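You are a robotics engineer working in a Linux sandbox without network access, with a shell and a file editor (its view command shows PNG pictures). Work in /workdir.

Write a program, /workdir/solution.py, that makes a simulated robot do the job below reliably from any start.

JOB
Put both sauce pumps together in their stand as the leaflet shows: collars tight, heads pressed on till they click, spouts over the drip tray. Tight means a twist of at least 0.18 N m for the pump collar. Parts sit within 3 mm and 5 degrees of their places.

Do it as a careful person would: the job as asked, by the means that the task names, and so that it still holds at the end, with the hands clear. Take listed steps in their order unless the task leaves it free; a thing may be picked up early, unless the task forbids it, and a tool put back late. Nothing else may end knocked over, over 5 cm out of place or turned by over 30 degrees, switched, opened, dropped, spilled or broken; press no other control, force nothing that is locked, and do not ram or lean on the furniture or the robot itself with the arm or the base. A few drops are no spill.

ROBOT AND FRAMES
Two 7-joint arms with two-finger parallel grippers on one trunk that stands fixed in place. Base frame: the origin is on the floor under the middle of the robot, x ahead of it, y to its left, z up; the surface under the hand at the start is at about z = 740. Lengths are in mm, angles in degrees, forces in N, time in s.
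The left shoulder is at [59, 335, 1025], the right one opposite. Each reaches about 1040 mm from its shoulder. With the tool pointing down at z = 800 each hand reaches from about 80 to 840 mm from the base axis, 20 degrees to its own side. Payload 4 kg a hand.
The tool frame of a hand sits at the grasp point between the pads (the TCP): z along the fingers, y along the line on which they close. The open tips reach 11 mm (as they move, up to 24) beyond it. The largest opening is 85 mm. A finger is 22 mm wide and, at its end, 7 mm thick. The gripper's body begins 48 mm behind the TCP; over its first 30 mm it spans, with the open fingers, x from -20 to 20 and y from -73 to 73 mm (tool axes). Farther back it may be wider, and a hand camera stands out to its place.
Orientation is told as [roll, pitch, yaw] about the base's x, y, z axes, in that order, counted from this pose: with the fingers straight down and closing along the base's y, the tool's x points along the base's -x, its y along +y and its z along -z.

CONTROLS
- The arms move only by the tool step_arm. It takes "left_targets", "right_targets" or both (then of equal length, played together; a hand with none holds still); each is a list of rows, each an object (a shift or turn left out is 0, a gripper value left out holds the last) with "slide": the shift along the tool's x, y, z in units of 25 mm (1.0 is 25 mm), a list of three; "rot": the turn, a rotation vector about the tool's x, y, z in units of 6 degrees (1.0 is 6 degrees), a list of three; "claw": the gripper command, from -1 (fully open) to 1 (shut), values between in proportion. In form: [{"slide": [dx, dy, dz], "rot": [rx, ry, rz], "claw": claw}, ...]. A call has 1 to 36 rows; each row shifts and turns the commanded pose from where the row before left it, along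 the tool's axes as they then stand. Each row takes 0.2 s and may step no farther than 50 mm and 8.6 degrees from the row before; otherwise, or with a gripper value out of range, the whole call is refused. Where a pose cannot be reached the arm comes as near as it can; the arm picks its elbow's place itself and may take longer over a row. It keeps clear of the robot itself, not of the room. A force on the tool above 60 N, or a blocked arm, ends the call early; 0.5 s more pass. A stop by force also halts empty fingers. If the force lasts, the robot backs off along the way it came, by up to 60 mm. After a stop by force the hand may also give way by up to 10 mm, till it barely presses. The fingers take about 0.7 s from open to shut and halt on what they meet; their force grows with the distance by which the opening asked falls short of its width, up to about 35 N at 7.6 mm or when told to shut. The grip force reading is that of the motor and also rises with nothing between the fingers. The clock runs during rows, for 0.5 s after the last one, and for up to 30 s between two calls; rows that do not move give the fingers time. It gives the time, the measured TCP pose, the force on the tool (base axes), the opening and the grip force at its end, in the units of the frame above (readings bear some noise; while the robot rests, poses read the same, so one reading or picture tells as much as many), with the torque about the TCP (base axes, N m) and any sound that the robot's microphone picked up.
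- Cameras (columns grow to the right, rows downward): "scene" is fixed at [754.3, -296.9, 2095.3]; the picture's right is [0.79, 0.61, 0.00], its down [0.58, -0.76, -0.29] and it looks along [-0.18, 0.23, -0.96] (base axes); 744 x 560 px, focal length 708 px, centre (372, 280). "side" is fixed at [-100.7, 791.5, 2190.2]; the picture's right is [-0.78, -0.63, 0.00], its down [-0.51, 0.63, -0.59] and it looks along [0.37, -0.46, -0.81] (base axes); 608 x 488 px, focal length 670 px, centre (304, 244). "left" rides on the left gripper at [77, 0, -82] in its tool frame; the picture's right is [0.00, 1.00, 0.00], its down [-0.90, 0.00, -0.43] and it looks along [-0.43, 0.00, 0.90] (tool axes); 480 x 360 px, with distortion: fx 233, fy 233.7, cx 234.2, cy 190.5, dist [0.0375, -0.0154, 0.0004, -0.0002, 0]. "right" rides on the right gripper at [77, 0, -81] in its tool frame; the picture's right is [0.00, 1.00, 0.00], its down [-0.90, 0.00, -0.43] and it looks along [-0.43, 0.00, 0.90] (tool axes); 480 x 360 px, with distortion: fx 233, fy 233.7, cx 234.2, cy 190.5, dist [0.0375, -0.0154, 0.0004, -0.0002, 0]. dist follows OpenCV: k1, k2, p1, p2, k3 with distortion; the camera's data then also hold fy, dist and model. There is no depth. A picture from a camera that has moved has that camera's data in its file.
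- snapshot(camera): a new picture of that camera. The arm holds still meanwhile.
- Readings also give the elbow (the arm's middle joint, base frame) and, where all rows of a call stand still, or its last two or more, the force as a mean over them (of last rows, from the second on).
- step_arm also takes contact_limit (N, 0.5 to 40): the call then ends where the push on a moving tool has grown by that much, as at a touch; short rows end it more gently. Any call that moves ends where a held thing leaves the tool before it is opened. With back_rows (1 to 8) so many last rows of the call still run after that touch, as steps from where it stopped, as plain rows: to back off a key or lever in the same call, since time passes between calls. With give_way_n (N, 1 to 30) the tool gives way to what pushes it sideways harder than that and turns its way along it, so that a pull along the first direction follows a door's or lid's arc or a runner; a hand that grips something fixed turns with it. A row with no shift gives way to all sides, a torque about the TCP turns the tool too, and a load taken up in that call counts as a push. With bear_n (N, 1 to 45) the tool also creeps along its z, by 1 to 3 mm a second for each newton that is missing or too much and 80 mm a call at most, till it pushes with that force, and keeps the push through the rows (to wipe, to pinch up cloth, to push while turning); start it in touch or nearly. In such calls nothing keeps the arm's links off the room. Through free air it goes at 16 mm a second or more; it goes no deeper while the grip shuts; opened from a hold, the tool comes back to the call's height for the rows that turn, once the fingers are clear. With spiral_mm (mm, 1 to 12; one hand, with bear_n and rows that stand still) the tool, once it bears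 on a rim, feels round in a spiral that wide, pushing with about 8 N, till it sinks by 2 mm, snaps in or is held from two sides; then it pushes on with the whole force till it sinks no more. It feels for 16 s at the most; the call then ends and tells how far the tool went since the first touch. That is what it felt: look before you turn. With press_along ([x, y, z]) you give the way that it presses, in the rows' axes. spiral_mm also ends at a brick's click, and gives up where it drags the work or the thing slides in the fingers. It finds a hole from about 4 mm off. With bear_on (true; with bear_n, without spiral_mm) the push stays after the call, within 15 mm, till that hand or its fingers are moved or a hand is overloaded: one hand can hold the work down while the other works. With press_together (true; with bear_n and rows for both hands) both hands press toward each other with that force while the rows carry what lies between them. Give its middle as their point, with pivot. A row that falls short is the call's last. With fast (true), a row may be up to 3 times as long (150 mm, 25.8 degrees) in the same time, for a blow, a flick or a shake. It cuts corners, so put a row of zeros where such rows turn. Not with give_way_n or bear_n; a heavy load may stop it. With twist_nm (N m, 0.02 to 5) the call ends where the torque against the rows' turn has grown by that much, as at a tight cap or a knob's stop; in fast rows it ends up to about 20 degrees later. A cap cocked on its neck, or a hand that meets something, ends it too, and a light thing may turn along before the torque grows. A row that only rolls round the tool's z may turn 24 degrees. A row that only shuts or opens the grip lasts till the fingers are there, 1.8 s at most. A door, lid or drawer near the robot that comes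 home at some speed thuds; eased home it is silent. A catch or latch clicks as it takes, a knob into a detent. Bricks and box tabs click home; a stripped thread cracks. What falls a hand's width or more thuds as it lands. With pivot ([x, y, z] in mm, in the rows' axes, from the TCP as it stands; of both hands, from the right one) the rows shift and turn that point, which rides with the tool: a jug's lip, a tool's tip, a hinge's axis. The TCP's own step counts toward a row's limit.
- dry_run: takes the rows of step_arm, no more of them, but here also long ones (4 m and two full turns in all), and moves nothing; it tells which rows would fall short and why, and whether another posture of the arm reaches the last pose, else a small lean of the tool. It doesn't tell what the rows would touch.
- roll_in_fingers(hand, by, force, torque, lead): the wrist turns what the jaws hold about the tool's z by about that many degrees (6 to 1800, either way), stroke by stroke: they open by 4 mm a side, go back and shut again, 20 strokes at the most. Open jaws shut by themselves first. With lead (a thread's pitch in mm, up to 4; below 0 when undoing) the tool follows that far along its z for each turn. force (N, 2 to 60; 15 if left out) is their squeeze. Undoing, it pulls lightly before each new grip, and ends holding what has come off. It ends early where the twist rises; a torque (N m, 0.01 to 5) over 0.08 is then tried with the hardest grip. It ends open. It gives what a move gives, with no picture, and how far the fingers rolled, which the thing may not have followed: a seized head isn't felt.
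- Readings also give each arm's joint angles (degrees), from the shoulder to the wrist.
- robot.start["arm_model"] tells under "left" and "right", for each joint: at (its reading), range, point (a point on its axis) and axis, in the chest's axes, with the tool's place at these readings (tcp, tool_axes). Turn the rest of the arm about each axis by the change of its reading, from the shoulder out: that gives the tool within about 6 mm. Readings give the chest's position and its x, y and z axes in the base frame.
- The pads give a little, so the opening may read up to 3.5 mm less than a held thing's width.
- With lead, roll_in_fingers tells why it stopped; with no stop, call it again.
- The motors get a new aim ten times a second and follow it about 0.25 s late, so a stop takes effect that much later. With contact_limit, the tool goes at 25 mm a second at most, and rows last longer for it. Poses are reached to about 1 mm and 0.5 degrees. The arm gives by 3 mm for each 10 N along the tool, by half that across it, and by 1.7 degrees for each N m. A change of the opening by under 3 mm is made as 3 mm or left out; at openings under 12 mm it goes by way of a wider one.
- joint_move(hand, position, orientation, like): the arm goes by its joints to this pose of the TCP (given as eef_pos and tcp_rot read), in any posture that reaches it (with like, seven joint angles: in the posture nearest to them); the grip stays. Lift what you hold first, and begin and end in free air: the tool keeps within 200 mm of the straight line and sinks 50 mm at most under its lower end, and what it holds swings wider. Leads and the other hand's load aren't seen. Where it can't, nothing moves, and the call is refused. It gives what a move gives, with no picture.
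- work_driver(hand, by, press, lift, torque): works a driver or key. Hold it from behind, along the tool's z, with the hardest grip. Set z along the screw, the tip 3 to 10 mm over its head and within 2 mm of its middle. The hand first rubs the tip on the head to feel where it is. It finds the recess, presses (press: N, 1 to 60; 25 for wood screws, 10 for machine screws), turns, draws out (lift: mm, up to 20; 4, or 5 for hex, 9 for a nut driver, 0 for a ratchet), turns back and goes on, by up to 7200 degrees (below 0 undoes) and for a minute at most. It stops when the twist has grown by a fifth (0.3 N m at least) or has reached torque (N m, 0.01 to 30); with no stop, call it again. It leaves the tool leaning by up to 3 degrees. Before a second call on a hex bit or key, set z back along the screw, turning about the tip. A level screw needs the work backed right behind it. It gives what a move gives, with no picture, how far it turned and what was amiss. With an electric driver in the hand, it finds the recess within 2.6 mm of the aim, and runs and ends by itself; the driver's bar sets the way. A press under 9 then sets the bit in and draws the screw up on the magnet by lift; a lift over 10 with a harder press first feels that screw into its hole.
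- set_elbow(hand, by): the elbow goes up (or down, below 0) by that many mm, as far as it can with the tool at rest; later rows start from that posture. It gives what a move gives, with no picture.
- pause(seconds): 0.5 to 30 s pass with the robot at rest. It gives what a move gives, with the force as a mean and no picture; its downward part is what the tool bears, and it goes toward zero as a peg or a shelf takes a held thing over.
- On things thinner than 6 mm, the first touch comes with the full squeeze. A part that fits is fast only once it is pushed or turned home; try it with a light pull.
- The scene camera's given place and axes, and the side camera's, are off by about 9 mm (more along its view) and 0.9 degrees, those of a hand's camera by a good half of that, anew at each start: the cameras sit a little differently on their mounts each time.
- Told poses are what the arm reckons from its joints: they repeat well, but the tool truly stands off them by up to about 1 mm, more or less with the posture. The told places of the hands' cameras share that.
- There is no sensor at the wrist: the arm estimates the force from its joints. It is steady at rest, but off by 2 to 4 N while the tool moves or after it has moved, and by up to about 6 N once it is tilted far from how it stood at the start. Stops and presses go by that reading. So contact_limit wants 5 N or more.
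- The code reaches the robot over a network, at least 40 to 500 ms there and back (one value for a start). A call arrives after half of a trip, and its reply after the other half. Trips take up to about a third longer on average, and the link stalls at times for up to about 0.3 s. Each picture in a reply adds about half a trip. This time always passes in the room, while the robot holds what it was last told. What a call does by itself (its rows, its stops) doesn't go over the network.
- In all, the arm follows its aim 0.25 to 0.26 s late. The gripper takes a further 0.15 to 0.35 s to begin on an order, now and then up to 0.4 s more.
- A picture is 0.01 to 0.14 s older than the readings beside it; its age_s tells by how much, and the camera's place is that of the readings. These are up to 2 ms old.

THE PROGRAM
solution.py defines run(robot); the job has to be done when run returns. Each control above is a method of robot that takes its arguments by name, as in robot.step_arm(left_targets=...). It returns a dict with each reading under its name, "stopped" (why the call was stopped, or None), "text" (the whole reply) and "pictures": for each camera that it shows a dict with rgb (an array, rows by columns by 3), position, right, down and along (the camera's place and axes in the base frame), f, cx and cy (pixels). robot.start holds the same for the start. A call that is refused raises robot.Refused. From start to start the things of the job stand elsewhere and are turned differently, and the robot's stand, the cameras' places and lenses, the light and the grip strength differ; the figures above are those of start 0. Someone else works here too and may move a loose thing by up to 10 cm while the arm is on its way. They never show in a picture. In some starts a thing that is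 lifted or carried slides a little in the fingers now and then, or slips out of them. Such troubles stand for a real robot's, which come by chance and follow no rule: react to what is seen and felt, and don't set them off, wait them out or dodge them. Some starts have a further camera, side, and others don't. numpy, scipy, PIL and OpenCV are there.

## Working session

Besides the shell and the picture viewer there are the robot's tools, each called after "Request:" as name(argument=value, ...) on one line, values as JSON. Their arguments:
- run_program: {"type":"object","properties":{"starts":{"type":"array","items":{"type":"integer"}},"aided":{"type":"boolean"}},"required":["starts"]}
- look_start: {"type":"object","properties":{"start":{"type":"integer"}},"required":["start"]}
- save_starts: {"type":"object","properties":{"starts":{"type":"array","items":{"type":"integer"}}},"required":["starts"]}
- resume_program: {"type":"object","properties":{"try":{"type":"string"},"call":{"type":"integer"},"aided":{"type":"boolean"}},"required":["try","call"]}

Start 0 reads:
time: 0.0
left_eef_pos: [508.3, 192.4, 1024.3]
left_tcp_rot: [0.0, -0.1, 0.1]
left_contact_force: [0.0, 0.0, 0.0]
left_torque: [0.0, 0.0, 0.0]
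left_width: 85.1
left_grasp_force: 0.1
left_joint angles: [-9.9, 29.2, -44.0, 80.3, 20.3, 78.5, 145.5]
left_elbow: [257.0, 372.0, 1394.0]
right_eef_pos: [496.7, -220.0, 1065.0]
right_tcp_rot: [0.0, -0.1, 0.1]
right_contact_force: [0.0, 0.0, 0.0]
right_torque: [0.0, 0.0, 0.0]
right_width: 85.1
right_grasp_force: 0.1
right_joint angles: [-22.7, 31.4, -63.6, 78.0, 27.9, 87.1, 141.5]
right_elbow: [254.1, -420.9, 1387.0]
chest position: [0.1, -0.0, 1024.8]
chest axes: [[1.0, 0.0004, 0.0], [-0.0004, 1.0, 0.0], [0.0, 0.0, 1.0]]
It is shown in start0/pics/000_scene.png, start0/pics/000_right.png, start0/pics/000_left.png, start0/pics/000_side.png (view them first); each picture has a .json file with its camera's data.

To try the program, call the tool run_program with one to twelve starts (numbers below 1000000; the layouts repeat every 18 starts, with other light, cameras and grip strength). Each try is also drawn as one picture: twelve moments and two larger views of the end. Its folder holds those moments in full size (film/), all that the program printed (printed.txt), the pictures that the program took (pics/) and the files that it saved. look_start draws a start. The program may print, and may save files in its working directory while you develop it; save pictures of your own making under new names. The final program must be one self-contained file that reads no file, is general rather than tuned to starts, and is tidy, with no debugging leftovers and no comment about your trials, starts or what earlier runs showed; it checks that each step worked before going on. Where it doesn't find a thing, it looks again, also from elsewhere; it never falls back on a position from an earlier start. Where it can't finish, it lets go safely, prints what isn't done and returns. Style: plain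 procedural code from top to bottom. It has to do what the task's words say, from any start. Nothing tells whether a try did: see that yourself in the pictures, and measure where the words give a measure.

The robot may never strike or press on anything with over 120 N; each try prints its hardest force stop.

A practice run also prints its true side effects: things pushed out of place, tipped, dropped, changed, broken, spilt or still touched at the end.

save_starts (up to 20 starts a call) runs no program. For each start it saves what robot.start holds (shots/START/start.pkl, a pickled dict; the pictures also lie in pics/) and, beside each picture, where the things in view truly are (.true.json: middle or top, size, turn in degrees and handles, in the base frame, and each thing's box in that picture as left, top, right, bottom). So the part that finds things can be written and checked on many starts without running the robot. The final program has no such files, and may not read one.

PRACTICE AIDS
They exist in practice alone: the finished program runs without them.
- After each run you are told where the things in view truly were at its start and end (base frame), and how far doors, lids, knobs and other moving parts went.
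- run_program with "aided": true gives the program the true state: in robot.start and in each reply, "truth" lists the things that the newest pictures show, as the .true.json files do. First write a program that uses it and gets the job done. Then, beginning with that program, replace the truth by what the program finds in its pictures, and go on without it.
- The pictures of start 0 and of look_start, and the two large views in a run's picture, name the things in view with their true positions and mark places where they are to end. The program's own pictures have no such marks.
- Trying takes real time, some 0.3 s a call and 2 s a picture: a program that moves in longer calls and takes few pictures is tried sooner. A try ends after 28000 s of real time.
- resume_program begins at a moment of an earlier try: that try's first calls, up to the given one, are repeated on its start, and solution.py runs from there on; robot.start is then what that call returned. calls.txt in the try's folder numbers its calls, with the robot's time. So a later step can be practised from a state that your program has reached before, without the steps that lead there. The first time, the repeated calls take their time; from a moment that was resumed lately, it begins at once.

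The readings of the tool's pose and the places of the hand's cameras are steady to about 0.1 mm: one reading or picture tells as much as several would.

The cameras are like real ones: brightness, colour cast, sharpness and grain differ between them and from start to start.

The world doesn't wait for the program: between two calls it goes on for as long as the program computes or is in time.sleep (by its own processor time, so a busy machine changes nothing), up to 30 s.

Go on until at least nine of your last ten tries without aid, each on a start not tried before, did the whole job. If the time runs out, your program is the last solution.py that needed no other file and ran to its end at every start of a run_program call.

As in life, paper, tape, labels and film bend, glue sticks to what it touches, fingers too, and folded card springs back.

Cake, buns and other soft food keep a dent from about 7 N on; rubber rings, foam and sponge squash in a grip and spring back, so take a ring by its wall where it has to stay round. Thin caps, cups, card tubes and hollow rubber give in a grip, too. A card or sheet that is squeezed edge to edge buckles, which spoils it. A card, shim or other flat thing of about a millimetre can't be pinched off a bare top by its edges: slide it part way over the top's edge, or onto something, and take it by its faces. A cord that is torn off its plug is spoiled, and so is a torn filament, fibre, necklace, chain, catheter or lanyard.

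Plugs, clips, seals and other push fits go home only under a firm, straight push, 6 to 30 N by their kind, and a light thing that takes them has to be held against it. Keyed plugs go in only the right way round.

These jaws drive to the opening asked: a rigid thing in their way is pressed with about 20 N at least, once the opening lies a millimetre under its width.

```bash
cd /workdir && ls -laR . | head -50 && cat start0/pics/*.json | head -150; nproc; free -g; python3 -c "import cv2, scipy, numpy; print(cv2.__version__, scipy.__version__, numpy.__version__)"; python3 --version
```

```text
.:
total 16
drwxr-xr-x  4 agent agent 4096 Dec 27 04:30 .
drwxr-xr-x 22 root  root  4096 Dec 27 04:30 ..
drwxr-xr-x  2 agent agent 4096 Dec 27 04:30 pics
drwxr-xr-x  3 agent agent 4096 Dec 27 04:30 start0

./pics:
total 8
drwxr-xr-x 2 agent agent 4096 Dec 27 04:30 .
drwxr-xr-x 4 agent agent 4096 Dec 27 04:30 ..

./start0:
total 12
drwxr-xr-x 3 agent agent 4096 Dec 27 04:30 .
drwxr-xr-x 4 agent agent 4096 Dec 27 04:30 ..
drwxr-xr-x 2 agent agent 4096 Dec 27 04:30 pics

./start0/pics:
total 1656
drwxr-xr-x 2 agent agent   4096 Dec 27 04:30 .
drwxr-xr-x 3 agent agent   4096 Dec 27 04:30 ..
-rw-r--r-- 1 agent agent    272 Jan  1  1970 000_left.json
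-rw-r--r-- 1 agent agent 263369 Jan  1  1970 000_left.png
-rw-r--r-- 1 agent agent    273 Jan  1  1970 000_right.json
-rw-r--r-- 1 agent agent 278675 Jan  1  1970 000_right.png
-rw-r--r-- 1 agent agent    195 Jan  1  1970 000_scene.json
-rw-r--r-- 1 agent agent 710939 Jan  1  1970 000_scene.png
-rw-r--r-- 1 agent agent    197 Jan  1  1970 000_side.json
-rw-r--r-- 1 agent agent 408842 Jan  1  1970 000_side.png
{"position": [431.7, 191.6, 1106.5], "right": [-0.0018, 1.0, 0.0001], "down": [0.9023, 0.0016, 0.4312], "along": [0.4312, 0.0009, -0.9023], "f": 233.0, "cx": 234.2, "cy": 190.5, "fy": 233.7, "dist": [0.0375, -0.0154, 0.0004, -0.0002, 0], "model": "radial", "age_s": 0.037}{"position": [420.1, -218.6, 1146.7], "right": [-0.0022, 1.0, -0.0002], "down": [0.9019, 0.002, 0.4319], "along": [0.4319, 0.0007, -0.9019], "f": 233.0, "cx": 234.2, "cy": 190.5, "fy": 233.7, "dist": [0.0375, -0.0154, 0.0004, -0.0002, 0], "model": "radial", "age_s": 0.042}{"position": [754.3, -296.9, 2095.3], "right": [0.793, 0.6092, 0.0], "down": [0.5832, -0.7592, -0.2891], "along": [-0.1761, 0.2293, -0.9573], "f": 708.5, "cx": 372.0, "cy": 280.0, "age_s": 0.095}{"position": [-100.7, 791.5, 2190.2], "right": [-0.776, -0.6307, 0.0], "down": [-0.5108, 0.6285, -0.5865], "along": [0.3699, -0.4551, -0.8099], "f": 670.4, "cx": 304.0, "cy": 244.0, "age_s": 0.055}2
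               total        used        free      shared  buff/cache   available
Mem:               3           0           3           0           0           3
Swap:              0           0           0
4.12.0 1.16.1 2.3.5
Python 3.13.15
```

View /workdir/start0/pics/000_scene.png

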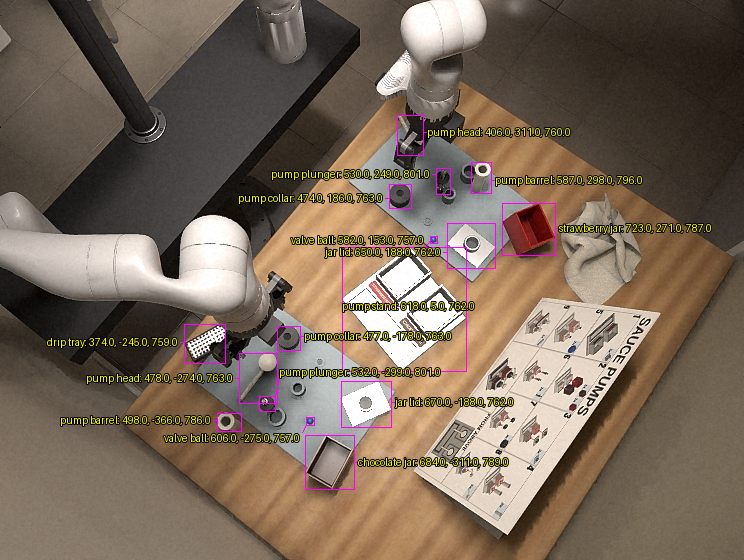

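View /workdir/start0/pics/000_right.png

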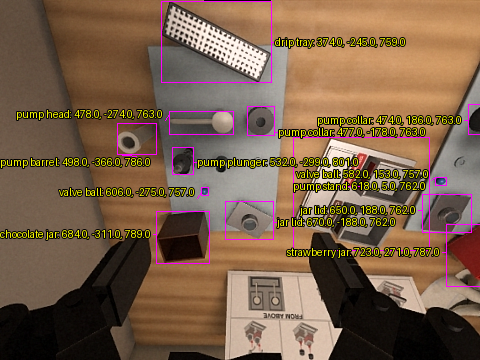

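View /workdir/start0/pics/000_left.png

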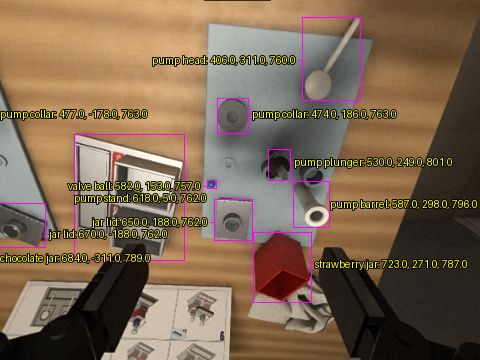

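View /workdir/start0/pics/000_side.png

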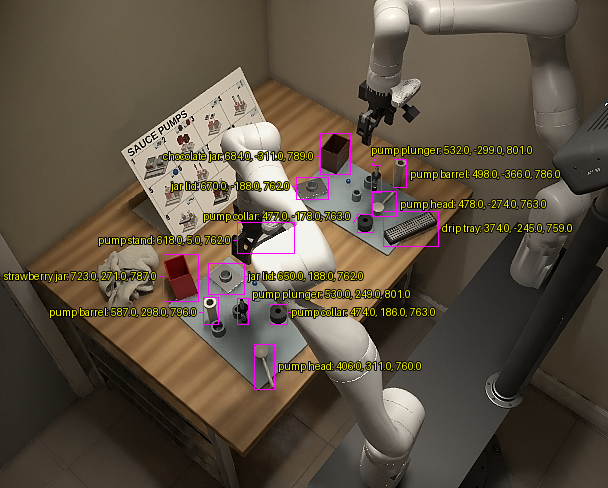

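Request:
save_starts(starts=[0,1,2,3,4,5,6,7,8,9,10,11,12,13,14,15,16,17])

```text
shots/0: start.pkl, pics/000_scene.true.json, pics/000_right.true.json, pics/000_left.true.json, pics/000_side.true.json
shots/1: start.pkl, pics/000_scene.true.json, pics/000_right.true.json, pics/000_left.true.json, pics/000_side.true.json
shots/2: start.pkl, pics/000_scene.true.json, pics/000_right.true.json, pics/000_left.true.json, pics/000_side.true.json
shots/3: start.pkl, pics/000_scene.true.json, pics/000_right.true.json, pics/000_left.true.json, pics/000_side.true.json
shots/4: start.pkl, pics/000_scene.true.json, pics/000_right.true.json, pics/000_left.true.json, pics/000_side.true.json
shots/5: start.pkl, pics/000_scene.true.json, pics/000_right.true.json, pics/000_left.true.json, pics/000_side.true.json
shots/6: start.pkl, pics/000_scene.true.json, pics/000_right.true.json, pics/000_left.true.json, pics/000_side.true.json
shots/7: start.pkl, pics/000_scene.true.json, pics/000_right.true.json, pics/000_left.true.json, pics/000_side.true.json
shots/8: start.pkl, pics/000_scene.true.json, pics/000_right.true.json, pics/000_left.true.json, pics/000_side.true.json
shots/9: start.pkl, pics/000_scene.true.json, pics/000_right.true.json, pics/000_left.true.json, pics/000_side.true.json
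shots/10: start.pkl, pics/000_scene.true.json, pics/000_right.true.json, pics/000_left.true.json, pics/000_side.true.json
shots/11: start.pkl, pics/000_scene.true.json, pics/000_right.true.json, pics/000_left.true.json, pics/000_side.true.json
shots/12: start.pkl, pics/000_scene.true.json, pics/000_right.true.json, pics/000_left.true.json, pics/000_side.true.json
shots/13: start.pkl, pics/000_scene.true.json, pics/000_right.true.json, pics/000_left.true.json, pics/000_side.true.json
shots/14: start.pkl, pics/000_scene.true.json, pics/000_right.true.json, pics/000_left.true.json, pics/000_side.true.json
shots/15: start.pkl, pics/000_scene.true.json, pics/000_right.true.json, pics/000_left.true.json, pics/000_side.true.json
shots/16: start.pkl, pics/000_scene.true.json, pics/000_right.true.json, pics/000_left.true.json, pics/000_side.true.json
shots/17: start.pkl, pics/000_scene.true.json, pics/000_right.true.json, pics/000_left.true.json, pics/000_side.true.json
```

```bash
cd /workdir && ls -R shots/0 shots/1; cat shots/0/pics/000_scene.true.json; echo; python3 -c "
import pickle
d=pickle.load(open('shots/0/start.pkl','rb'))
for k,v in d.items():
    if k=='pictures':
        for c,p in v.items(): print(c,{kk:(vv if kk!='rgb' else vv.shape) for kk,vv in p.items()})
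    else: print(k,repr(v))
"
```

```text
shots/0:
pics
start.pkl

shots/0/pics:
000_left.json
000_left.png
000_left.true.json
000_right.json
000_right.png
000_right.true.json
000_scene.json
000_scene.png
000_scene.true.json
000_side.json
000_side.png
000_side.true.json

shots/1:
pics
start.pkl

shots/1/pics:
000_left.json
000_left.png
000_left.true.json
000_right.json
000_right.png
000_right.true.json
000_scene.json
000_scene.png
000_scene.true.json
000_side.json
000_side.png
000_side.true.json
{"time_s": 0.0, "things": [{"name": "pump stand", "centre": [618.0, 5.0, 762.0], "size": [184.0, 166.0, 45.0], "yaw": -14.0, "tilt": 0, "foot_top_z": [740.0, 785.0], "box": [342, 247, 466, 371]}, {"name": "strawberry jar", "centre": [723.0, 271.0, 787.0], "size": [54.0, 74.0, 78.0], "yaw": -119.0, "tilt": 11, "foot_top_z": [740.0, 833.0], "box": [502, 203, 555, 255]}, {"name": "jar lid", "centre": [650.0, 188.0, 762.0], "size": [58.0, 78.0, 24.0], "yaw": -94.0, "tilt": 0, "foot_top_z": [750.0, 774.0], "box": [447, 223, 495, 268]}, {"name": "pump barrel", "centre": [587.0, 298.0, 796.0], "size": [30.0, 29.0, 93.0], "yaw": 16.0, "tilt": 0, "foot_top_z": [750.0, 843.0], "box": [471, 162, 491, 193]}, {"name": "valve ball", "centre": [582.0, 153.0, 757.0], "size": [14.0, 14.0, 14.0], "yaw": -77.0, "tilt": 0, "foot_top_z": [750.0, 764.0], "box": [430, 236, 437, 243]}, {"name": "pump plunger", "centre": [530.0, 249.0, 801.0], "size": [27.0, 27.0, 102.0], "yaw": 32.0, "tilt": 0, "foot_top_z": [750.0, 852.0], "box": [436, 168, 450, 194]}, {"name": "chocolate jar", "centre": [684.0, -311.0, 789.0], "size": [54.0, 74.0, 78.0], "yaw": -172.0, "tilt": 0, "foot_top_z": [750.0, 828.0], "box": [305, 435, 354, 489]}, {"name": "jar lid", "centre": [670.0, -188.0, 762.0], "size": [58.0, 78.0, 24.0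], "yaw": -29.0, "tilt": 0, "foot_top_z": [750.0, 774.0], "box": [341, 381, 391, 427]}, {"name": "pump barrel", "centre": [498.0, -366.0, 786.0], "size": [30.0, 29.0, 93.0], "yaw": 42.0, "tilt": 0, "foot_top_z": [740.0, 833.0], "box": [217, 413, 241, 431]}, {"name": "valve ball", "centre": [606.0, -275.0, 757.0], "size": [14.0, 14.0, 14.0], "yaw": 2.0, "tilt": 0, "foot_top_z": [750.0, 764.0], "box": [306, 417, 314, 425]}, {"name": "pump plunger", "centre": [532.0, -299.0, 801.0], "size": [27.0, 27.0, 102.0], "yaw": 90.0, "tilt": 0, "foot_top_z": [750.0, 852.0], "box": [259, 396, 275, 411]}, {"name": "drip tray", "centre": [374.0, -245.0, 759.0], "size": [150.0, 41.0, 19.0], "yaw": -113.0, "tilt": 0, "foot_top_z": [750.0, 769.0], "box": [184, 324, 225, 363]}, {"name": "pump collar", "centre": [474.0, 186.0, 763.0], "size": [42.0, 42.0, 27.0], "yaw": -94.0, "tilt": 0, "foot_top_z": [750.0, 777.0], "box": [389, 184, 411, 208]}, {"name": "pump head", "centre": [406.0, 311.0, 760.0], "size": [34.0, 106.0, 27.0], "yaw": -121.0, "tilt": 7, "foot_top_z": [740.0, 780.0], "box": [397, 115, 423, 155]}, {"name": "pump collar", "centre": [477.0, -178.0, 763.0], "size": [42.0, 42.0, 27.0], "yaw": -89.0, "tilt": 0, "foot_top_z": [750.0, 777.0], "box": [277, 326, 300, 350]}, {"name": "pump head", "centre": [478.0, -274.0, 763.0], "size": [34.0, 106.0, 27.0], "yaw": 1.0, "tilt": 0, "foot_top_z": [750.0, 777.0], "box": [239, 353, 277, 403]}]}
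stopped None
text 'time: 0.0\nleft_eef_pos: [508.3, 192.4, 1024.3]\nleft_tcp_rot: [0.0, -0.1, 0.1]\nleft_contact_force: [0.0, 0.0, 0.0]\nleft_torque: [0.0, 0.0, 0.0]\nleft_width: 85.1\nleft_grasp_force: 0.1\nleft_joint angles: [-9.9, 29.2, -44.0, 80.3, 20.3, 78.5, 145.5]\nleft_elbow: [257.0, 372.0, 1394.0]\nright_eef_pos: [496.7, -220.0, 1065.0]\nright_tcp_rot: [0.0, -0.1, 0.1]\nright_contact_force: [0.0, 0.0, 0.0]\nright_torque: [0.0, 0.0, 0.0]\nright_width: 85.1\nright_grasp_force: 0.1\nright_joint angles: [-22.7, 31.4, -63.6, 78.0, 27.9, 87.1, 141.5]\nright_elbow: [254.1, -420.9, 1387.0]\nchest position: [0.1, -0.0, 1024.8]\nchest axes: [[1.0, 0.0004, 0.0], [-0.0004, 1.0, 0.0], [0.0, 0.0, 1.0]]'
time 0.0
left_eef_pos [508.3, 192.4, 1024.3]
left_tcp_rot [0.0, -0.1, 0.1]
left_contact_force [0.0, 0.0, 0.0]
left_torque [0.0, 0.0, 0.0]
left_width 85.1
left_grasp_force 0.1
left_joint angles [-9.9, 29.2, -44.0, 80.3, 20.3, 78.5, 145.5]
left_elbow [257.0, 372.0, 1394.0]
right_eef_pos [496.7, -220.0, 1065.0]
right_tcp_rot [0.0, -0.1, 0.1]
right_contact_force [0.0, 0.0, 0.0]
right_torque [0.0, 0.0, 0.0]
right_width 85.1
right_grasp_force 0.1
right_joint angles [-22.7, 31.4, -63.6, 78.0, 27.9, 87.1, 141.5]
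right_elbow [254.1, -420.9, 1387.0]
chest position [0.1, -0.0, 1024.8]
chest axes [[1.0, 0.0004, 0.0], [-0.0004, 1.0, 0.0], [0.0, 0.0, 1.0]]
scene {'position': array([ 754.3, -296.9, 2095.3]), 'right': array([0.793 , 0.6092, 0.    ]), 'down': array([ 0.5832, -0.7592, -0.2891]), 'along': array([-0.1761,  0.2293, -0.9573]), 'f': 708.5, 'cx': 372.0, 'cy': 280.0, 'age_s': 0.095, 'rgb': (560, 744, 3)}
right {'position': array([ 420.1, -218.6, 1146.7]), 'right': array([-2.2e-03,  1.0e+00, -2.0e-04]), 'down': array([0.9019, 0.002 , 0.4319]), 'along': array([ 4.319e-01,  7.000e-04, -9.019e-01]), 'f': 233.0, 'cx': 234.2, 'cy': 190.5, 'fy': 233.7, 'dist': array([ 0.0375, -0.0154,  0.0004, -0.0002,  0.    ]), 'model': 'radial', 'age_s': 0.042, 'rgb': (360, 480, 3)}
left {'position': array([ 431.7,  191.6, 1106.5]), 'right': array([-1.8e-03,  1.0e+00,  1.0e-04]), 'down': array([0.9023, 0.0016, 0.4312]), 'along': array([ 4.312e-01,  9.000e-04, -9.023e-01]), 'f': 233.0, 'cx': 234.2, 'cy': 190.5, 'fy': 233.7, 'dist': array([ 0.0375, -0.0154,  0.0004, -0.0002,  0.    ]), 'model': 'radial', 'age_s': 0.037, 'rgb': (360, 480, 3)}
side {'position': array([-100.7,  791.5, 2190.2]), 'right': array([-0.776 , -0.6307,  0.    ]), 'down': array([-0.5108,  0.6285, -0.5865]), 'along': array([ 0.3699, -0.4551, -0.8099]), 'f': 670.4, 'cx': 304.0, 'cy': 244.0, 'age_s': 0.055, 'rgb': (488, 608, 3)}
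arm_model {'left': {'at': [-9.87, 29.21, -43.99, 80.32, 20.31, 78.47, 145.46], 'range': [[-175.0, 175.0], [-126.0, 126.0], [-175.0, 175.0], [2.0, 145.0], [-175.0, 175.0], [-117.0, 117.0], [-175.0, 175.0]], 'point': [[60.0, 330.0, -128.4], [59.1, 335.3, 0.0], [159.1, 359.2, 183.6], [257.3, 371.6, 369.4], [422.7, 250.9, 330.0], [508.2, 192.0, 308.9], [508.3, 192.0, 141.4]], 'axis': [[0.0, 0.0, -1.0], [-0.1715, 0.9852, 0.0], [0.4808, 0.0837, 0.8728], [0.4738, 0.8128, -0.339], [0.8081, -0.5543, -0.1994], [0.5658, 0.8245, 0.0013], [0.0013, 0.0007, -1.0]], 'slides': [False, False, False, False, False, False, False], 'tcp': [508.5, 192.1, -0.6], 'tool_axes': [[-1.0, -0.0013, -0.0013], [-0.0013, 1.0, 0.0007], [0.0013, 0.0007, -1.0]]}, 'right': {'at': [-22.71, 31.41, -63.6, 77.97, 27.92, 87.11, 141.51], 'range': [[-175.0, 175.0], [-126.0, 126.0], [-175.0, 175.0], [2.0, 145.0], [-175.0, 175.0], [-117.0, 117.0], [-175.0, 175.0]], 'point': [[60.0, -330.0, -128.4], [57.9, -335.0, 0.0], [156.6, -383.2, 179.6], [254.3, -421.0, 362.1], [413.7, -286.6, 354.9], [496.2, -220.5, 349.7], [496.5, -220.3, 182.3]], 'axis': [[0.0, 0.0, 1.0], [0.386, 0.9225, 0.0], [-0.4807, 0.2011, -0.8535], [-0.5336, 0.7052, 0.4668], [-0.7807, -0.623, 0.0487], [-0.6238, 0.7816, -0.001], [-0.002, -0.0003, 1.0]], 'slides': [False, False, False, False, False, False, False], 'tcp': [496.8, -220.3, 40.2], 'tool_axes': [[-1.0, -0.0018, -0.002], [-0.0018, 1.0, 0.0003], [0.002, 0.0003, -1.0]]}}
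```

```bash
cd /workdir && mkdir -p v && python3 -c "
import pickle, cv2, numpy as np
ims=[]
for s in range(18):
    d=pickle.load(open(f'shots/{s}/start.pkl','rb'))
    print(s, list(d['pictures']), d['left_eef_pos'], d['left_tcp_rot'], d['right_eef_pos'], d['right_tcp_rot'], d['chest position'], d['pictures']['scene']['position'], d['pictures']['scene']['rgb'].shape, d['pictures']['scene']['f'], d['pictures']['left']['rgb'].shape, d['pictures']['left']['f'])
    ims.append(cv2.resize(d['pictures']['scene']['rgb'][:,:,::-1],(744,560)))
for k in range(3):
    g=np.vstack([np.hstack(ims[k*6+r*3:k*6+r*3+3]) for r in range(2)])
    cv2.imwrite(f'v/scenes{k}.png',g)
d=pickle.load(open('shots/0/start.pkl','rb'))
im=d['pictures']['scene']['rgb'][280:560,400:680,::-1]
cv2.imwrite('v/leaf.png',cv2.resize(im,None,fx=4,fy=4,interpolation=cv2.INTER_CUBIC))
"
python3 -c "
import json
for s in range(18):
    t=json.load(open(f'/workdir/shots/{s}/pics/000_scene.true.json'))
    print('---',s)
    for o in t['things']: print('  ',o['name'],o['centre'],o['size'],o['yaw'],o['tilt'],o['foot_top_z'],{k:v for k,v in o.items() if k not in ('name','centre','size','yaw','tilt','foot_top_z','box')} or '')
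" | head -150
```

```text
0 ['scene', 'right', 'left', 'side'] [508.3, 192.4, 1024.3] [0.0, -0.1, 0.1] [496.7, -220.0, 1065.0] [0.0, -0.1, 0.1] [0.1, -0.0, 1024.8] [ 754.3 -296.9 2095.3] (560, 744, 3) 708.5 (360, 480, 3) 233.0
1 ['scene', 'right', 'left', 'side'] [445.2, 114.4, 1049.1] [0.0, 0.0, 0.0] [531.7, -372.4, 1017.0] [0.0, 0.0, 0.0] [0.1, -0.2, 1024.9] [ 129.   193.7 2121.4] (560, 744, 3) 769.3 (360, 480, 3) 233.0
2 ['scene', 'right', 'left', 'side'] [524.3, 142.1, 1016.6] [0.0, 0.1, 0.0] [531.6, -303.5, 988.2] [0.0, -0.1, 0.1] [-0.0, -0.0, 1024.9] [ 742.   175.5 1771.5] (560, 744, 3) 580.9 (360, 480, 3) 233.0
3 ['scene', 'right', 'left', 'side'] [515.1, 174.1, 1018.0] [0.0, 0.1, 0.1] [483.9, -247.7, 1015.9] [0.0, -0.1, 0.0] [-0.2, -0.1, 1024.8] [ 337.8  -49.2 2153.8] (560, 744, 3) 769.3 (360, 480, 3) 233.0
4 ['scene', 'right', 'left', 'side'] [451.3, 86.3, 1077.3] [-0.1, 0.0, 0.1] [506.0, -370.9, 989.0] [0.0, -0.1, 0.1] [0.1, -0.0, 1024.8] [ 868.1  174.7 2142.4] (560, 744, 3) 769.3 (360, 480, 3) 233.0
5 ['scene', 'right', 'left', 'side'] [435.4, 148.4, 1068.9] [0.0, 0.0, 0.1] [469.1, -274.9, 1039.3] [-0.1, 0.0, 0.0] [-0.1, -0.1, 1024.8] [-116.7  -15.9 2087.4] (560, 744, 3) 769.3 (360, 480, 3) 233.0
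6 ['scene', 'right', 'left', 'side'] [453.6, 75.7, 1089.8] [0.0, 0.0, 0.0] [479.1, -256.3, 1050.3] [0.0, 0.0, -0.1] [0.1, -0.0, 1024.8] [  39.1 -103.2 1789.2] (560, 744, 3) 697.9 (360, 480, 3) 233.0
7 ['scene', 'right', 'left', 'side'] [524.5, 141.9, 1012.4] [0.0, 0.0, 0.0] [508.5, -366.6, 1002.0] [0.0, -0.1, 0.0] [-0.1, 0.1, 1024.7] [ 128.    44.8 1740.1] (560, 744, 3) 639.1 (360, 480, 3) 233.0
8 ['scene', 'right', 'left', 'side'] [540.6, 56.4, 1071.8] [0.0, -0.1, 0.0] [494.2, -386.0, 1031.1] [0.0, -0.1, -0.1] [-0.1, 0.0, 1024.8] [  94.6   94.7 1790.4] (560, 744, 3) 523.6 (360, 480, 3) 233.0
9 ['scene', 'right', 'left', 'side'] [512.8, 179.7, 987.7] [0.0, 0.0, 0.0] [512.5, -361.0, 988.8] [0.0, 0.0, 0.1] [-0.0, 0.0, 1024.8] [ 684.7  156.7 2164.1] (560, 744, 3) 769.3 (360, 480, 3) 233.0
10 ['scene', 'right', 'left', 'side'] [435.5, 146.3, 1071.9] [0.0, 0.1, 0.0] [492.9, -228.6, 1001.8] [0.0, 0.0, -0.1] [-0.2, 0.2, 1024.8] [ 837.2  488.6 1468.9] (560, 744, 3) 629.4 (360, 480, 3) 233.0
11 ['scene', 'right', 'left', 'side'] [524.9, 140.6, 992.5] [0.0, 0.0, 0.1] [464.7, -282.1, 1027.0] [0.0, 0.0, 0.0] [0.0, -0.1, 1024.8] [ 166.3  -23.7 1870.9] (560, 744, 3) 753.8 (360, 480, 3) 233.0
12 ['scene', 'right', 'left', 'side'] [453.5, 77.2, 1084.0] [0.0, 0.0, 0.1] [449.1, -306.3, 1084.8] [0.0, -0.1, 0.0] [0.1, 0.2, 1024.9] [  80.6 -157.  2090.5] (560, 744, 3) 769.3 (360, 480, 3) 233.0
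13 ['scene', 'right', 'left', 'side'] [446.6, 109.3, 1060.2] [0.0, 0.0, 0.1] [462.9, -413.8, 1077.0] [-0.1, 0.0, -0.1] [0.1, 0.2, 1024.9] [ 246.1  -47.9 1847.6] (560, 744, 3) 595.5 (360, 480, 3) 233.0
14 ['scene', 'right', 'left', 'side'] [436.2, 145.0, 1064.6] [0.0, -0.1, 0.0] [487.6, -239.6, 988.3] [0.0, 0.0, 0.0] [0.1, -0.0, 1024.7] [ 597.6  -61.1 1826.4] (560, 744, 3) 526.9 (360, 480, 3) 233.0
15 ['scene', 'right', 'left', 'side'] [435.9, 147.8, 1057.0] [0.0, -0.1, 0.0] [491.2, -232.3, 1061.2] [0.0, -0.1, 0.0] [0.1, -0.1, 1024.9] [ 692.9  195.7 1792. ] (560, 744, 3) 685.7 (360, 480, 3) 233.0
16 ['scene', 'right', 'left', 'side'] [457.2, 55.0, 1017.7] [0.0, -0.2, 0.0] [463.3, -411.7, 1049.6] [-0.1, 0.0, 0.1] [-0.1, 0.0, 1024.8] [ 494.3   26.6 1839.2] (560, 744, 3) 602.1 (360, 480, 3) 233.0
17 ['scene', 'right', 'left', 'side'] [446.8, 109.2, 1087.2] [0.0, 0.0, 0.1] [487.8, -238.8, 1043.9] [0.2, 0.0, 0.0] [-0.1, -0.0, 1024.6] [ 759.2  206.5 1813.6] (560, 744, 3) 582.8 (360, 480, 3) 233.0
--- 0
   pump stand [618.0, 5.0, 762.0] [184.0, 166.0, 45.0] -14.0 0 [740.0, 785.0] 
   strawberry jar [723.0, 271.0, 787.0] [54.0, 74.0, 78.0] -119.0 11 [740.0, 833.0] 
   jar lid [650.0, 188.0, 762.0] [58.0, 78.0, 24.0] -94.0 0 [750.0, 774.0] 
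   pump barrel [587.0, 298.0, 796.0] [30.0, 29.0, 93.0] 16.0 0 [750.0, 843.0] 
   valve ball [582.0, 153.0, 757.0] [14.0, 14.0, 14.0] -77.0 0 [750.0, 764.0] 
   pump plunger [530.0, 249.0, 801.0] [27.0, 27.0, 102.0] 32.0 0 [750.0, 852.0] 
   chocolate jar [684.0, -311.0, 789.0] [54.0, 74.0, 78.0] -172.0 0 [750.0, 828.0] 
   jar lid [670.0, -188.0, 762.0] [58.0, 78.0, 24.0] -29.0 0 [750.0, 774.0] 
   pump barrel [498.0, -366.0, 786.0] [30.0, 29.0, 93.0] 42.0 0 [740.0, 833.0] 
   valve ball [606.0, -275.0, 757.0] [14.0, 14.0, 14.0] 2.0 0 [750.0, 764.0] 
   pump plunger [532.0, -299.0, 801.0] [27.0, 27.0, 102.0] 90.0 0 [750.0, 852.0] 
   drip tray [374.0, -245.0, 759.0] [150.0, 41.0, 19.0] -113.0 0 [750.0, 769.0] 
   pump collar [474.0, 186.0, 763.0] [42.0, 42.0, 27.0] -94.0 0 [750.0, 777.0] 
   pump head [406.0, 311.0, 760.0] [34.0, 106.0, 27.0] -121.0 7 [740.0, 780.0] 
   pump collar [477.0, -178.0, 763.0] [42.0, 42.0, 27.0] -89.0 0 [750.0, 777.0] 
   pump head [478.0, -274.0, 763.0] [34.0, 106.0, 27.0] 1.0 0 [750.0, 777.0] 
--- 1
   pump stand [482.0, -4.0, 762.0] [184.0, 166.0, 45.0] -21.0 0 [740.0, 785.0] 
   strawberry jar [595.0, 313.0, 789.0] [54.0, 74.0, 78.0] 51.0 0 [750.0, 828.0] 
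   jar lid [476.0, 385.0, 754.0] [58.0, 78.0, 24.0] -77.0 5 [740.0, 768.0] 
   pump barrel [655.0, 156.0, 753.0] [30.0, 29.0, 93.0] -111.0 87 [730.0, 775.0] 
   valve ball [318.0, 193.0, 757.0] [14.0, 14.0, 14.0] -103.0 0 [750.0, 764.0] 
   pump plunger [507.0, 301.0, 801.0] [27.0, 27.0, 102.0] -19.0 0 [750.0, 852.0] 
   chocolate jar [619.0, -333.0, 787.0] [54.0, 74.0, 78.0] 82.0 13 [740.0, 834.0] 
   jar lid [523.0, -239.0, 762.0] [58.0, 78.0, 24.0] -4.0 0 [750.0, 774.0] 
   pump barrel [589.0, -216.0, 796.0] [30.0, 29.0, 93.0] 156.0 0 [750.0, 843.0] 
   valve ball [375.0, -308.0, 757.0] [14.0, 14.0, 14.0] -54.0 0 [750.0, 764.0] 
   pump plunger [435.0, -241.0, 801.0] [27.0, 27.0, 102.0] 28.0 0 [750.0, 852.0] 
   drip tray [300.0, -291.0, 759.0] [150.0, 41.0, 19.0] -75.0 0 [750.0, 769.0] 
   pump collar [458.0, 147.0, 763.0] [42.0, 42.0, 27.0] -169.0 0 [750.0, 777.0] 
   pump head [315.0, 290.0, 763.0] [34.0, 106.0, 27.0] 136.0 0 [750.0, 777.0] 
   pump collar [380.0, -180.0, 763.0] [42.0, 42.0, 27.0] -90.0 0 [750.0, 777.0] 
   pump head [440.0, -390.0, 753.0] [34.0, 106.0, 27.0] 65.0 0 [740.0, 767.0] 
--- 2
   pump stand [454.0, 11.0, 762.0] [184.0, 166.0, 45.0] -100.0 0 [740.0, 785.0] 
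   strawberry jar [694.0, 266.0, 789.0] [54.0, 74.0, 78.0] 65.0 0 [750.0, 828.0] 
   jar lid [682.0, 174.0, 762.0] [58.0, 78.0, 24.0] 107.0 0 [750.0, 774.0] 
   pump barrel [487.0, 221.0, 796.0] [30.0, 29.0, 93.0] 14.0 0 [750.0, 843.0] 
   valve ball [466.0, 159.0, 757.0] [14.0, 14.0, 14.0] 87.0 0 [750.0, 764.0] 
   pump plunger [499.0, 278.0, 801.0] [27.0, 27.0, 102.0] -139.0 0 [750.0, 852.0] 
   chocolate jar [654.0, -320.0, 789.0] [54.0, 74.0, 78.0] -139.0 0 [750.0, 828.0] 
   jar lid [632.0, -191.0, 762.0] [58.0, 78.0, 24.0] -180.0 0 [750.0, 774.0] 
   pump barrel [529.0, -158.0, 796.0] [30.0, 29.0, 93.0] -89.0 0 [750.0, 843.0] 
   valve ball [539.0, -270.0, 757.0] [14.0, 14.0, 14.0] 168.0 0 [750.0, 764.0] 
   pump plunger [513.0, -387.0, 791.0] [27.0, 27.0, 102.0] 54.0 0 [740.0, 842.0] 
   drip tray [372.0, -305.0, 759.0] [150.0, 41.0, 19.0] -69.0 12 [740.0, 777.0] 
   pump collar [637.0, 390.0, 753.0] [42.0, 42.0, 27.0] -60.0 0 [740.0, 767.0] 
   pump head [392.0, 280.0, 760.0] [34.0, 106.0, 27.0] -127.0 7 [740.0, 780.0] 
   pump collar [480.0, -180.0, 763.0] [42.0, 42.0, 27.0] -90.0 0 [750.0, 777.0] 
   pump head [474.0, -275.0, 763.0] [34.0, 106.0, 27.0] 175.0 0 [750.0, 777.0] 
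--- 3
   pump stand [473.0, 5.0, 762.0] [184.0, 166.0, 45.0] 157.0 0 [740.0, 785.0] 
   strawberry jar [589.0, 292.0, 789.0] [54.0, 74.0, 78.0] -124.0 0 [750.0, 828.0] 
   jar lid [602.0, 198.0, 762.0] [58.0, 78.0, 24.0] -91.0 0 [750.0, 774.0] 
   pump barrel [503.0, 315.0, 796.0] [30.0, 29.0, 93.0] -91.0 0 [750.0, 843.0] 
   valve ball [525.0, 154.0, 757.0] [14.0, 14.0, 14.0] 88.0 0 [750.0, 764.0] 
   pump plunger [502.0, 250.0, 801.0] [27.0, 27.0, 102.0] -91.0 0 [750.0, 852.0] 
   chocolate jar [625.0, -366.0, 786.0] [54.0, 74.0, 78.0] 159.0 10 [740.0, 832.0] 
   jar lid [571.0, -185.0, 762.0] [58.0, 78.0, 24.0] -98.0 0 [750.0, 774.0] 
   pump barrel [438.0, -374.0, 786.0] [30.0, 29.0, 93.0] 21.0 0 [740.0, 833.0] 
   valve ball [529.0, -401.0, 747.0] [14.0, 14.0, 14.0] -139.0 0 [740.0, 754.0] 
   pump plunger [583.0, -259.0, 801.0] [27.0, 27.0, 102.0] 154.0 0 [750.0, 852.0] 
   drip tray [357.0, -350.0, 759.0] [150.0, 41.0, 19.0] 94.0 8 [740.0, 778.0] 
   pump collar [389.0, 187.0, 763.0] [42.0, 42.0, 27.0] -165.0 0 [750.0, 777.0] 
   pump head [407.0, 276.0, 763.0] [34.0, 106.0, 27.0] -73.0 0 [750.0, 777.0] 
   pump collar [429.0, -178.0, 763.0] [42.0, 42.0, 27.0] -89.0 0 [750.0, 777.0] 
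   pump head [430.0, -274.0, 763.0] [34.0, 106.0, 27.0] 1.0 0 [750.0, 777.0] 
--- 4
   pump stand [375.0, 2.0, 762.0] [184.0, 166.0, 45.0] 164.0 0 [740.0, 785.0] 
   strawberry jar [546.0, 329.0, 789.0] [54.0, 74.0, 78.0] -54.0 0 [750.0, 828.0] 
   jar lid [416.0, 402.0, 752.0] [58.0, 78.0, 24.0] -123.0 0 [740.0, 764.0] 
   pump barrel [408.0, 212.0, 796.0] [30.0, 29.0, 93.0] -152.0 0 [750.0, 843.0] 
   valve ball [519.0, 165.0, 757.0] [14.0, 14.0, 14.0] -161.0 0 [750.0, 764.0] 
   pump plunger [352.0, 219.0, 801.0] [27.0, 27.0, 102.0] 161.0 0 [750.0, 852.0] 
   chocolate jar [513.0, -385.0, 784.0] [54.0, 74.0, 78.0] -180.0 9 [740.0, 828.0] 
   jar lid [555.0, -195.0, 762.0] [58.0, 78.0, 24.0] -90.0 0 [750.0, 774.0] 
   pump barrel [431.0, -367.0, 786.0] [30.0, 29.0, 93.0] -76.0 0 [740.0, 833.0] 
   valve ball [421.0, -309.0, 757.0] [14.0, 14.0, 14.0] 31.0 0 [750.0, 764.0] 
   pump plunger [499.0, -254.0, 801.0] [27.0, 27.0, 102.0] 169.0 0 [750.0, 852.0] 
   drip tray [328.0, -220.0, 759.0] [150.0, 41.0, 19.0] 20.0 0 [750.0, 769.0] 
   pump collar [592.0, 189.0, 763.0] [42.0, 42.0, 27.0] -90.0 0 [750.0, 777.0] 
   pump head [278.0, 202.0, 760.0] [34.0, 106.0, 27.0] -31.0 7 [740.0, 780.0] 
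   pump collar [367.0, -329.0, 763.0] [42.0, 42.0, 27.0] -99.0 0 [750.0, 777.0] 
   pump head [586.0, -419.0, 753.0] [34.0, 106.0, 27.0] -2.0 0 [740.0, 767.0] 
--- 5
   pump stand [485.0, -7.0, 762.0] [184.0, 166.0, 45.0] -15.0 0 [740.0, 785.0] 
   strawberry jar [535.0, 247.0, 789.0] [54.0, 74.0, 78.0] 109.0 0 [750.0, 828.0] 
   jar lid [595.0, 395.0, 754.0] [58.0, 78.0, 24.0] 174.0 3 [740.0, 768.0] 
   pump barrel [389.0, 243.0, 796.0] [30.0, 29.0, 93.0] 27.0 0 [750.0, 843.0] 
   valve ball [511.0, 401.0, 747.0] [14.0, 14.0, 14.0] 54.0 0 [740.0, 754.0] 
   pump plunger [315.0, 249.0, 801.0] [27.0, 27.0, 102.0] -44.0 0 [750.0, 852.0] 
   chocolate jar [588.0, -335.0, 789.0] [54.0, 74.0, 78.0] -22.0 0 [750.0, 828.0] 
   jar lid [576.0, -206.0, 762.0] [58.0, 78.0, 24.0] -49.0 0 [750.0, 774.0] 
   pump barrel [490.0, -286.0, 796.0] [30.0, 29.0, 93.0] -114.0 0 [750.0, 843.0] 
   valve ball [409.0, -349.0, 757.0] [14.0, 14.0, 14.0] 177.0 0 [750.0, 764.0] 
   pump plunger [506.0, -399.0, 791.0] [27.0, 27.0, 102.0] 153.0 0 [740.0, 842.0] 
   drip tray [288.0, -304.0, 759.0] [150.0, 41.0, 19.0] 128.0 0 [750.0, 769.0] 
   pump collar [528.0, 138.0, 761.0] [42.0, 42.0, 27.0] -14.0 27 [738.0, 785.0] 
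   pump head [379.0, 346.0, 760.0] [34.0, 106.0, 27.0] 160.0 7 [740.0, 780.0] 
   pump collar [380.0, -180.0, 763.0] [42.0, 42.0, 27.0] -90.0 0 [750.0, 777.0] 
   pump head [380.0, -276.0, 763.0] [34.0, 106.0, 27.0] 0.0 0 [750.0, 777.0] 
--- 6
   pump stand [511.0, -12.0, 762.0] [184.0, 166.0, 45.0] -95.0 0 [740.0, 785.0] 
   strawberry jar [540.0, 271.0, 789.0] [54.0, 74.0, 78.0] -167.0 0 [750.0, 828.0] 
   jar lid [556.0, 160.0, 762.0] [58.0, 78.0, 24.0] -150.0 0 [750.0, 774.0] 
   pump barrel [297.0, 215.0, 796.0] [30.0, 29.0, 93.0] -27.0 0 [750.0, 843.0] 
   valve ball [443.0, 351.0, 747.0] [14.0, 14.0, 14.0] 96.0 0 [740.0, 754.0] 
   pump plunger [347.0, 315.0, 801.0] [27.0, 27.0, 102.0] 98.0 0 [750.0, 852.0] 
   chocolate jar [556.0, -289.0, 789.0] [54.0, 74.0, 78.0] -93.0 0 [750.0, 828.0] 
   jar lid [468.0, -397.0, 752.0] [58.0, 78.0, 24.0] -76.0 0 [740.0, 764.0] 
   pump barrel [486.0, -322.0, 796.0] [30.0, 29.0, 93.0] -177.0 0 [750.0, 843.0] 
   valve ball [511.0, -215.0, 757.0] [14.0, 14.0, 14.0] 8.0 0 [750.0, 764.0] 
   pump plunger [489.0, -262.0, 801.0] [27.0, 27.0, 102.0] 15.0 0 [750.0, 852.0] 
   drip tray [313.0, -217.0, 759.0] [150.0, 41.0, 19.0] 71.0 0 [750.0, 769.0] 
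   pump collar [348.0, 128.0, 760.0] [42.0, 42.0, 27.0] 100.0 21 [738.0, 781.0] 
   pump head [401.0, 273.0, 763.0] [34.0, 106.0, 27.0] -14.0 0 [750.0, 777.0] 
   pump collar [407.0, -257.0, 763.0] [42.0, 42.0, 27.0] -162.0 0 [750.0, 777.0] 
   pump head [604.0, -414.0, 753.0] [34.0, 106.0, 27.0] 21.0 0 [740.0, 767.0] 
--- 7
   pump stand [462.0, -23.0, 762.0] [184.0, 166.0, 45.0] -93.0 0 [740.0, 785.0] 
   strawberry jar [574.0, 311.0, 789.0] [54.0, 74.0, 78.0] -96.0 0 [750.0, 828.0] 
   jar lid [569.0, 146.0, 762.0] [58.0, 78.0, 24.0] 70.0 0 [750.0, 774.0] 
   pump barrel [470.0, 276.0, 796.0] [30.0, 29.0, 93.0] 163.0 0 [750.0, 843.0] 
   valve ball [433.0, 387.0, 747.0] [14.0, 14.0, 14.0] -127.0 0 [740.0, 754.0] 
   pump plunger [288.0, 284.0, 801.0] [27.0, 27.0, 102.0] 144.0 0 [750.0, 852.0] 
   chocolate jar [555.0, -300.0, 789.0] [54.0, 74.0, 78.0] -90.0 0 [750.0, 828.0] 
   jar lid [568.0, -206.0, 762.0] [58.0, 78.0, 24.0] 116.0 0 [750.0, 774.0] 
   pump barrel [458.0, -283.0, 796.0] [30.0, 29.0, 93.0] 160.0 0 [750.0, 843.0] 
   valve ball [588.0, -361.0, 747.0] [14.0, 14.0, 14.0] 73.0 0 [740.0, 754.0] 
   pump plunger [428.0, -364.0, 791.0] [27.0, 27.0, 102.0] -172.0 0 [740.0, 842.0] 
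   drip tray [286.0, -277.0, 759.0] [150.0, 41.0, 19.0] -111.0 0 [750.0, 769.0] 
   pump collar [413.0, 134.0, 760.0] [42.0, 42.0, 27.0] 21.0 22 [737.0, 783.0] 
   pump head [356.0, 271.0, 763.0] [34.0, 106.0, 27.0] -1.0 0 [750.0, 777.0] 
   pump collar [380.0, -180.0, 763.0] [42.0, 42.0, 27.0] -90.0 0 [750.0, 777.0] 
   pump head [380.0, -276.0, 763.0] [34.0, 106.0, 27.0] 0.0 0 [750.0, 777.0] 
--- 8
   pump stand [472.0, -53.0, 762.0] [184.0, 166.0, 45.0] -143.0 0 [740.0, 785.0] 
   strawberry jar [555.0, 250.0, 789.0] [54.0, 74.0, 78.0] -90.0 0 [750.0, 828.0] 
   jar lid [555.0, 145.0, 762.0] [58.0, 78.0, 24.0] -90.0 0 [750.0, 774.0] 
   pump barrel [311.0, 178.0, 796.0] [30.0, 29.0, 93.0] -7.0 0 [750.0, 843.0] 
   valve ball [451.0, 338.0, 747.0] [14.0, 14.0, 14.0] -82.0 0 [740.0, 754.0] 
   pump plunger [481.0, 240.0, 801.0] [27.0, 27.0, 102.0] -156.0 0 [750.0, 852.0] 
   chocolate jar [592.0, -343.0, 789.0] [54.0, 74.0, 78.0] 37.0 0 [750.0, 828.0] 
   jar lid [555.0, -245.0, 762.0] [58.0, 78.0, 24.0] -90.0 0 [750.0, 774.0] 
   pump barrel [461.0, -416.0, 786.0] [30.0, 29.0, 93.0] -24.0 0 [740.0, 833.0] 
   valve ball [401.0, -291.0, 757.0] [14.0, 14.0, 14.0] 179.0 0 [750.0, 764.0] 
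   pump plunger [421.0, -361.0, 801.0] [27.0, 27.0, 102.0] 72.0 0 [750.0, 852.0] 
   drip tray [301.0, -348.0, 759.0] [150.0, 41.0, 19.0] 26.0 0 [750.0, 769.0] 
   pump collar [417.0, 113.0, 763.0] [42.0, 42.0, 27.0] 141.0 0 [750.0, 777.0] Exception ignored on flushing sys.stdout:
BrokenPipeError: [Errno 32] Broken pipe
```

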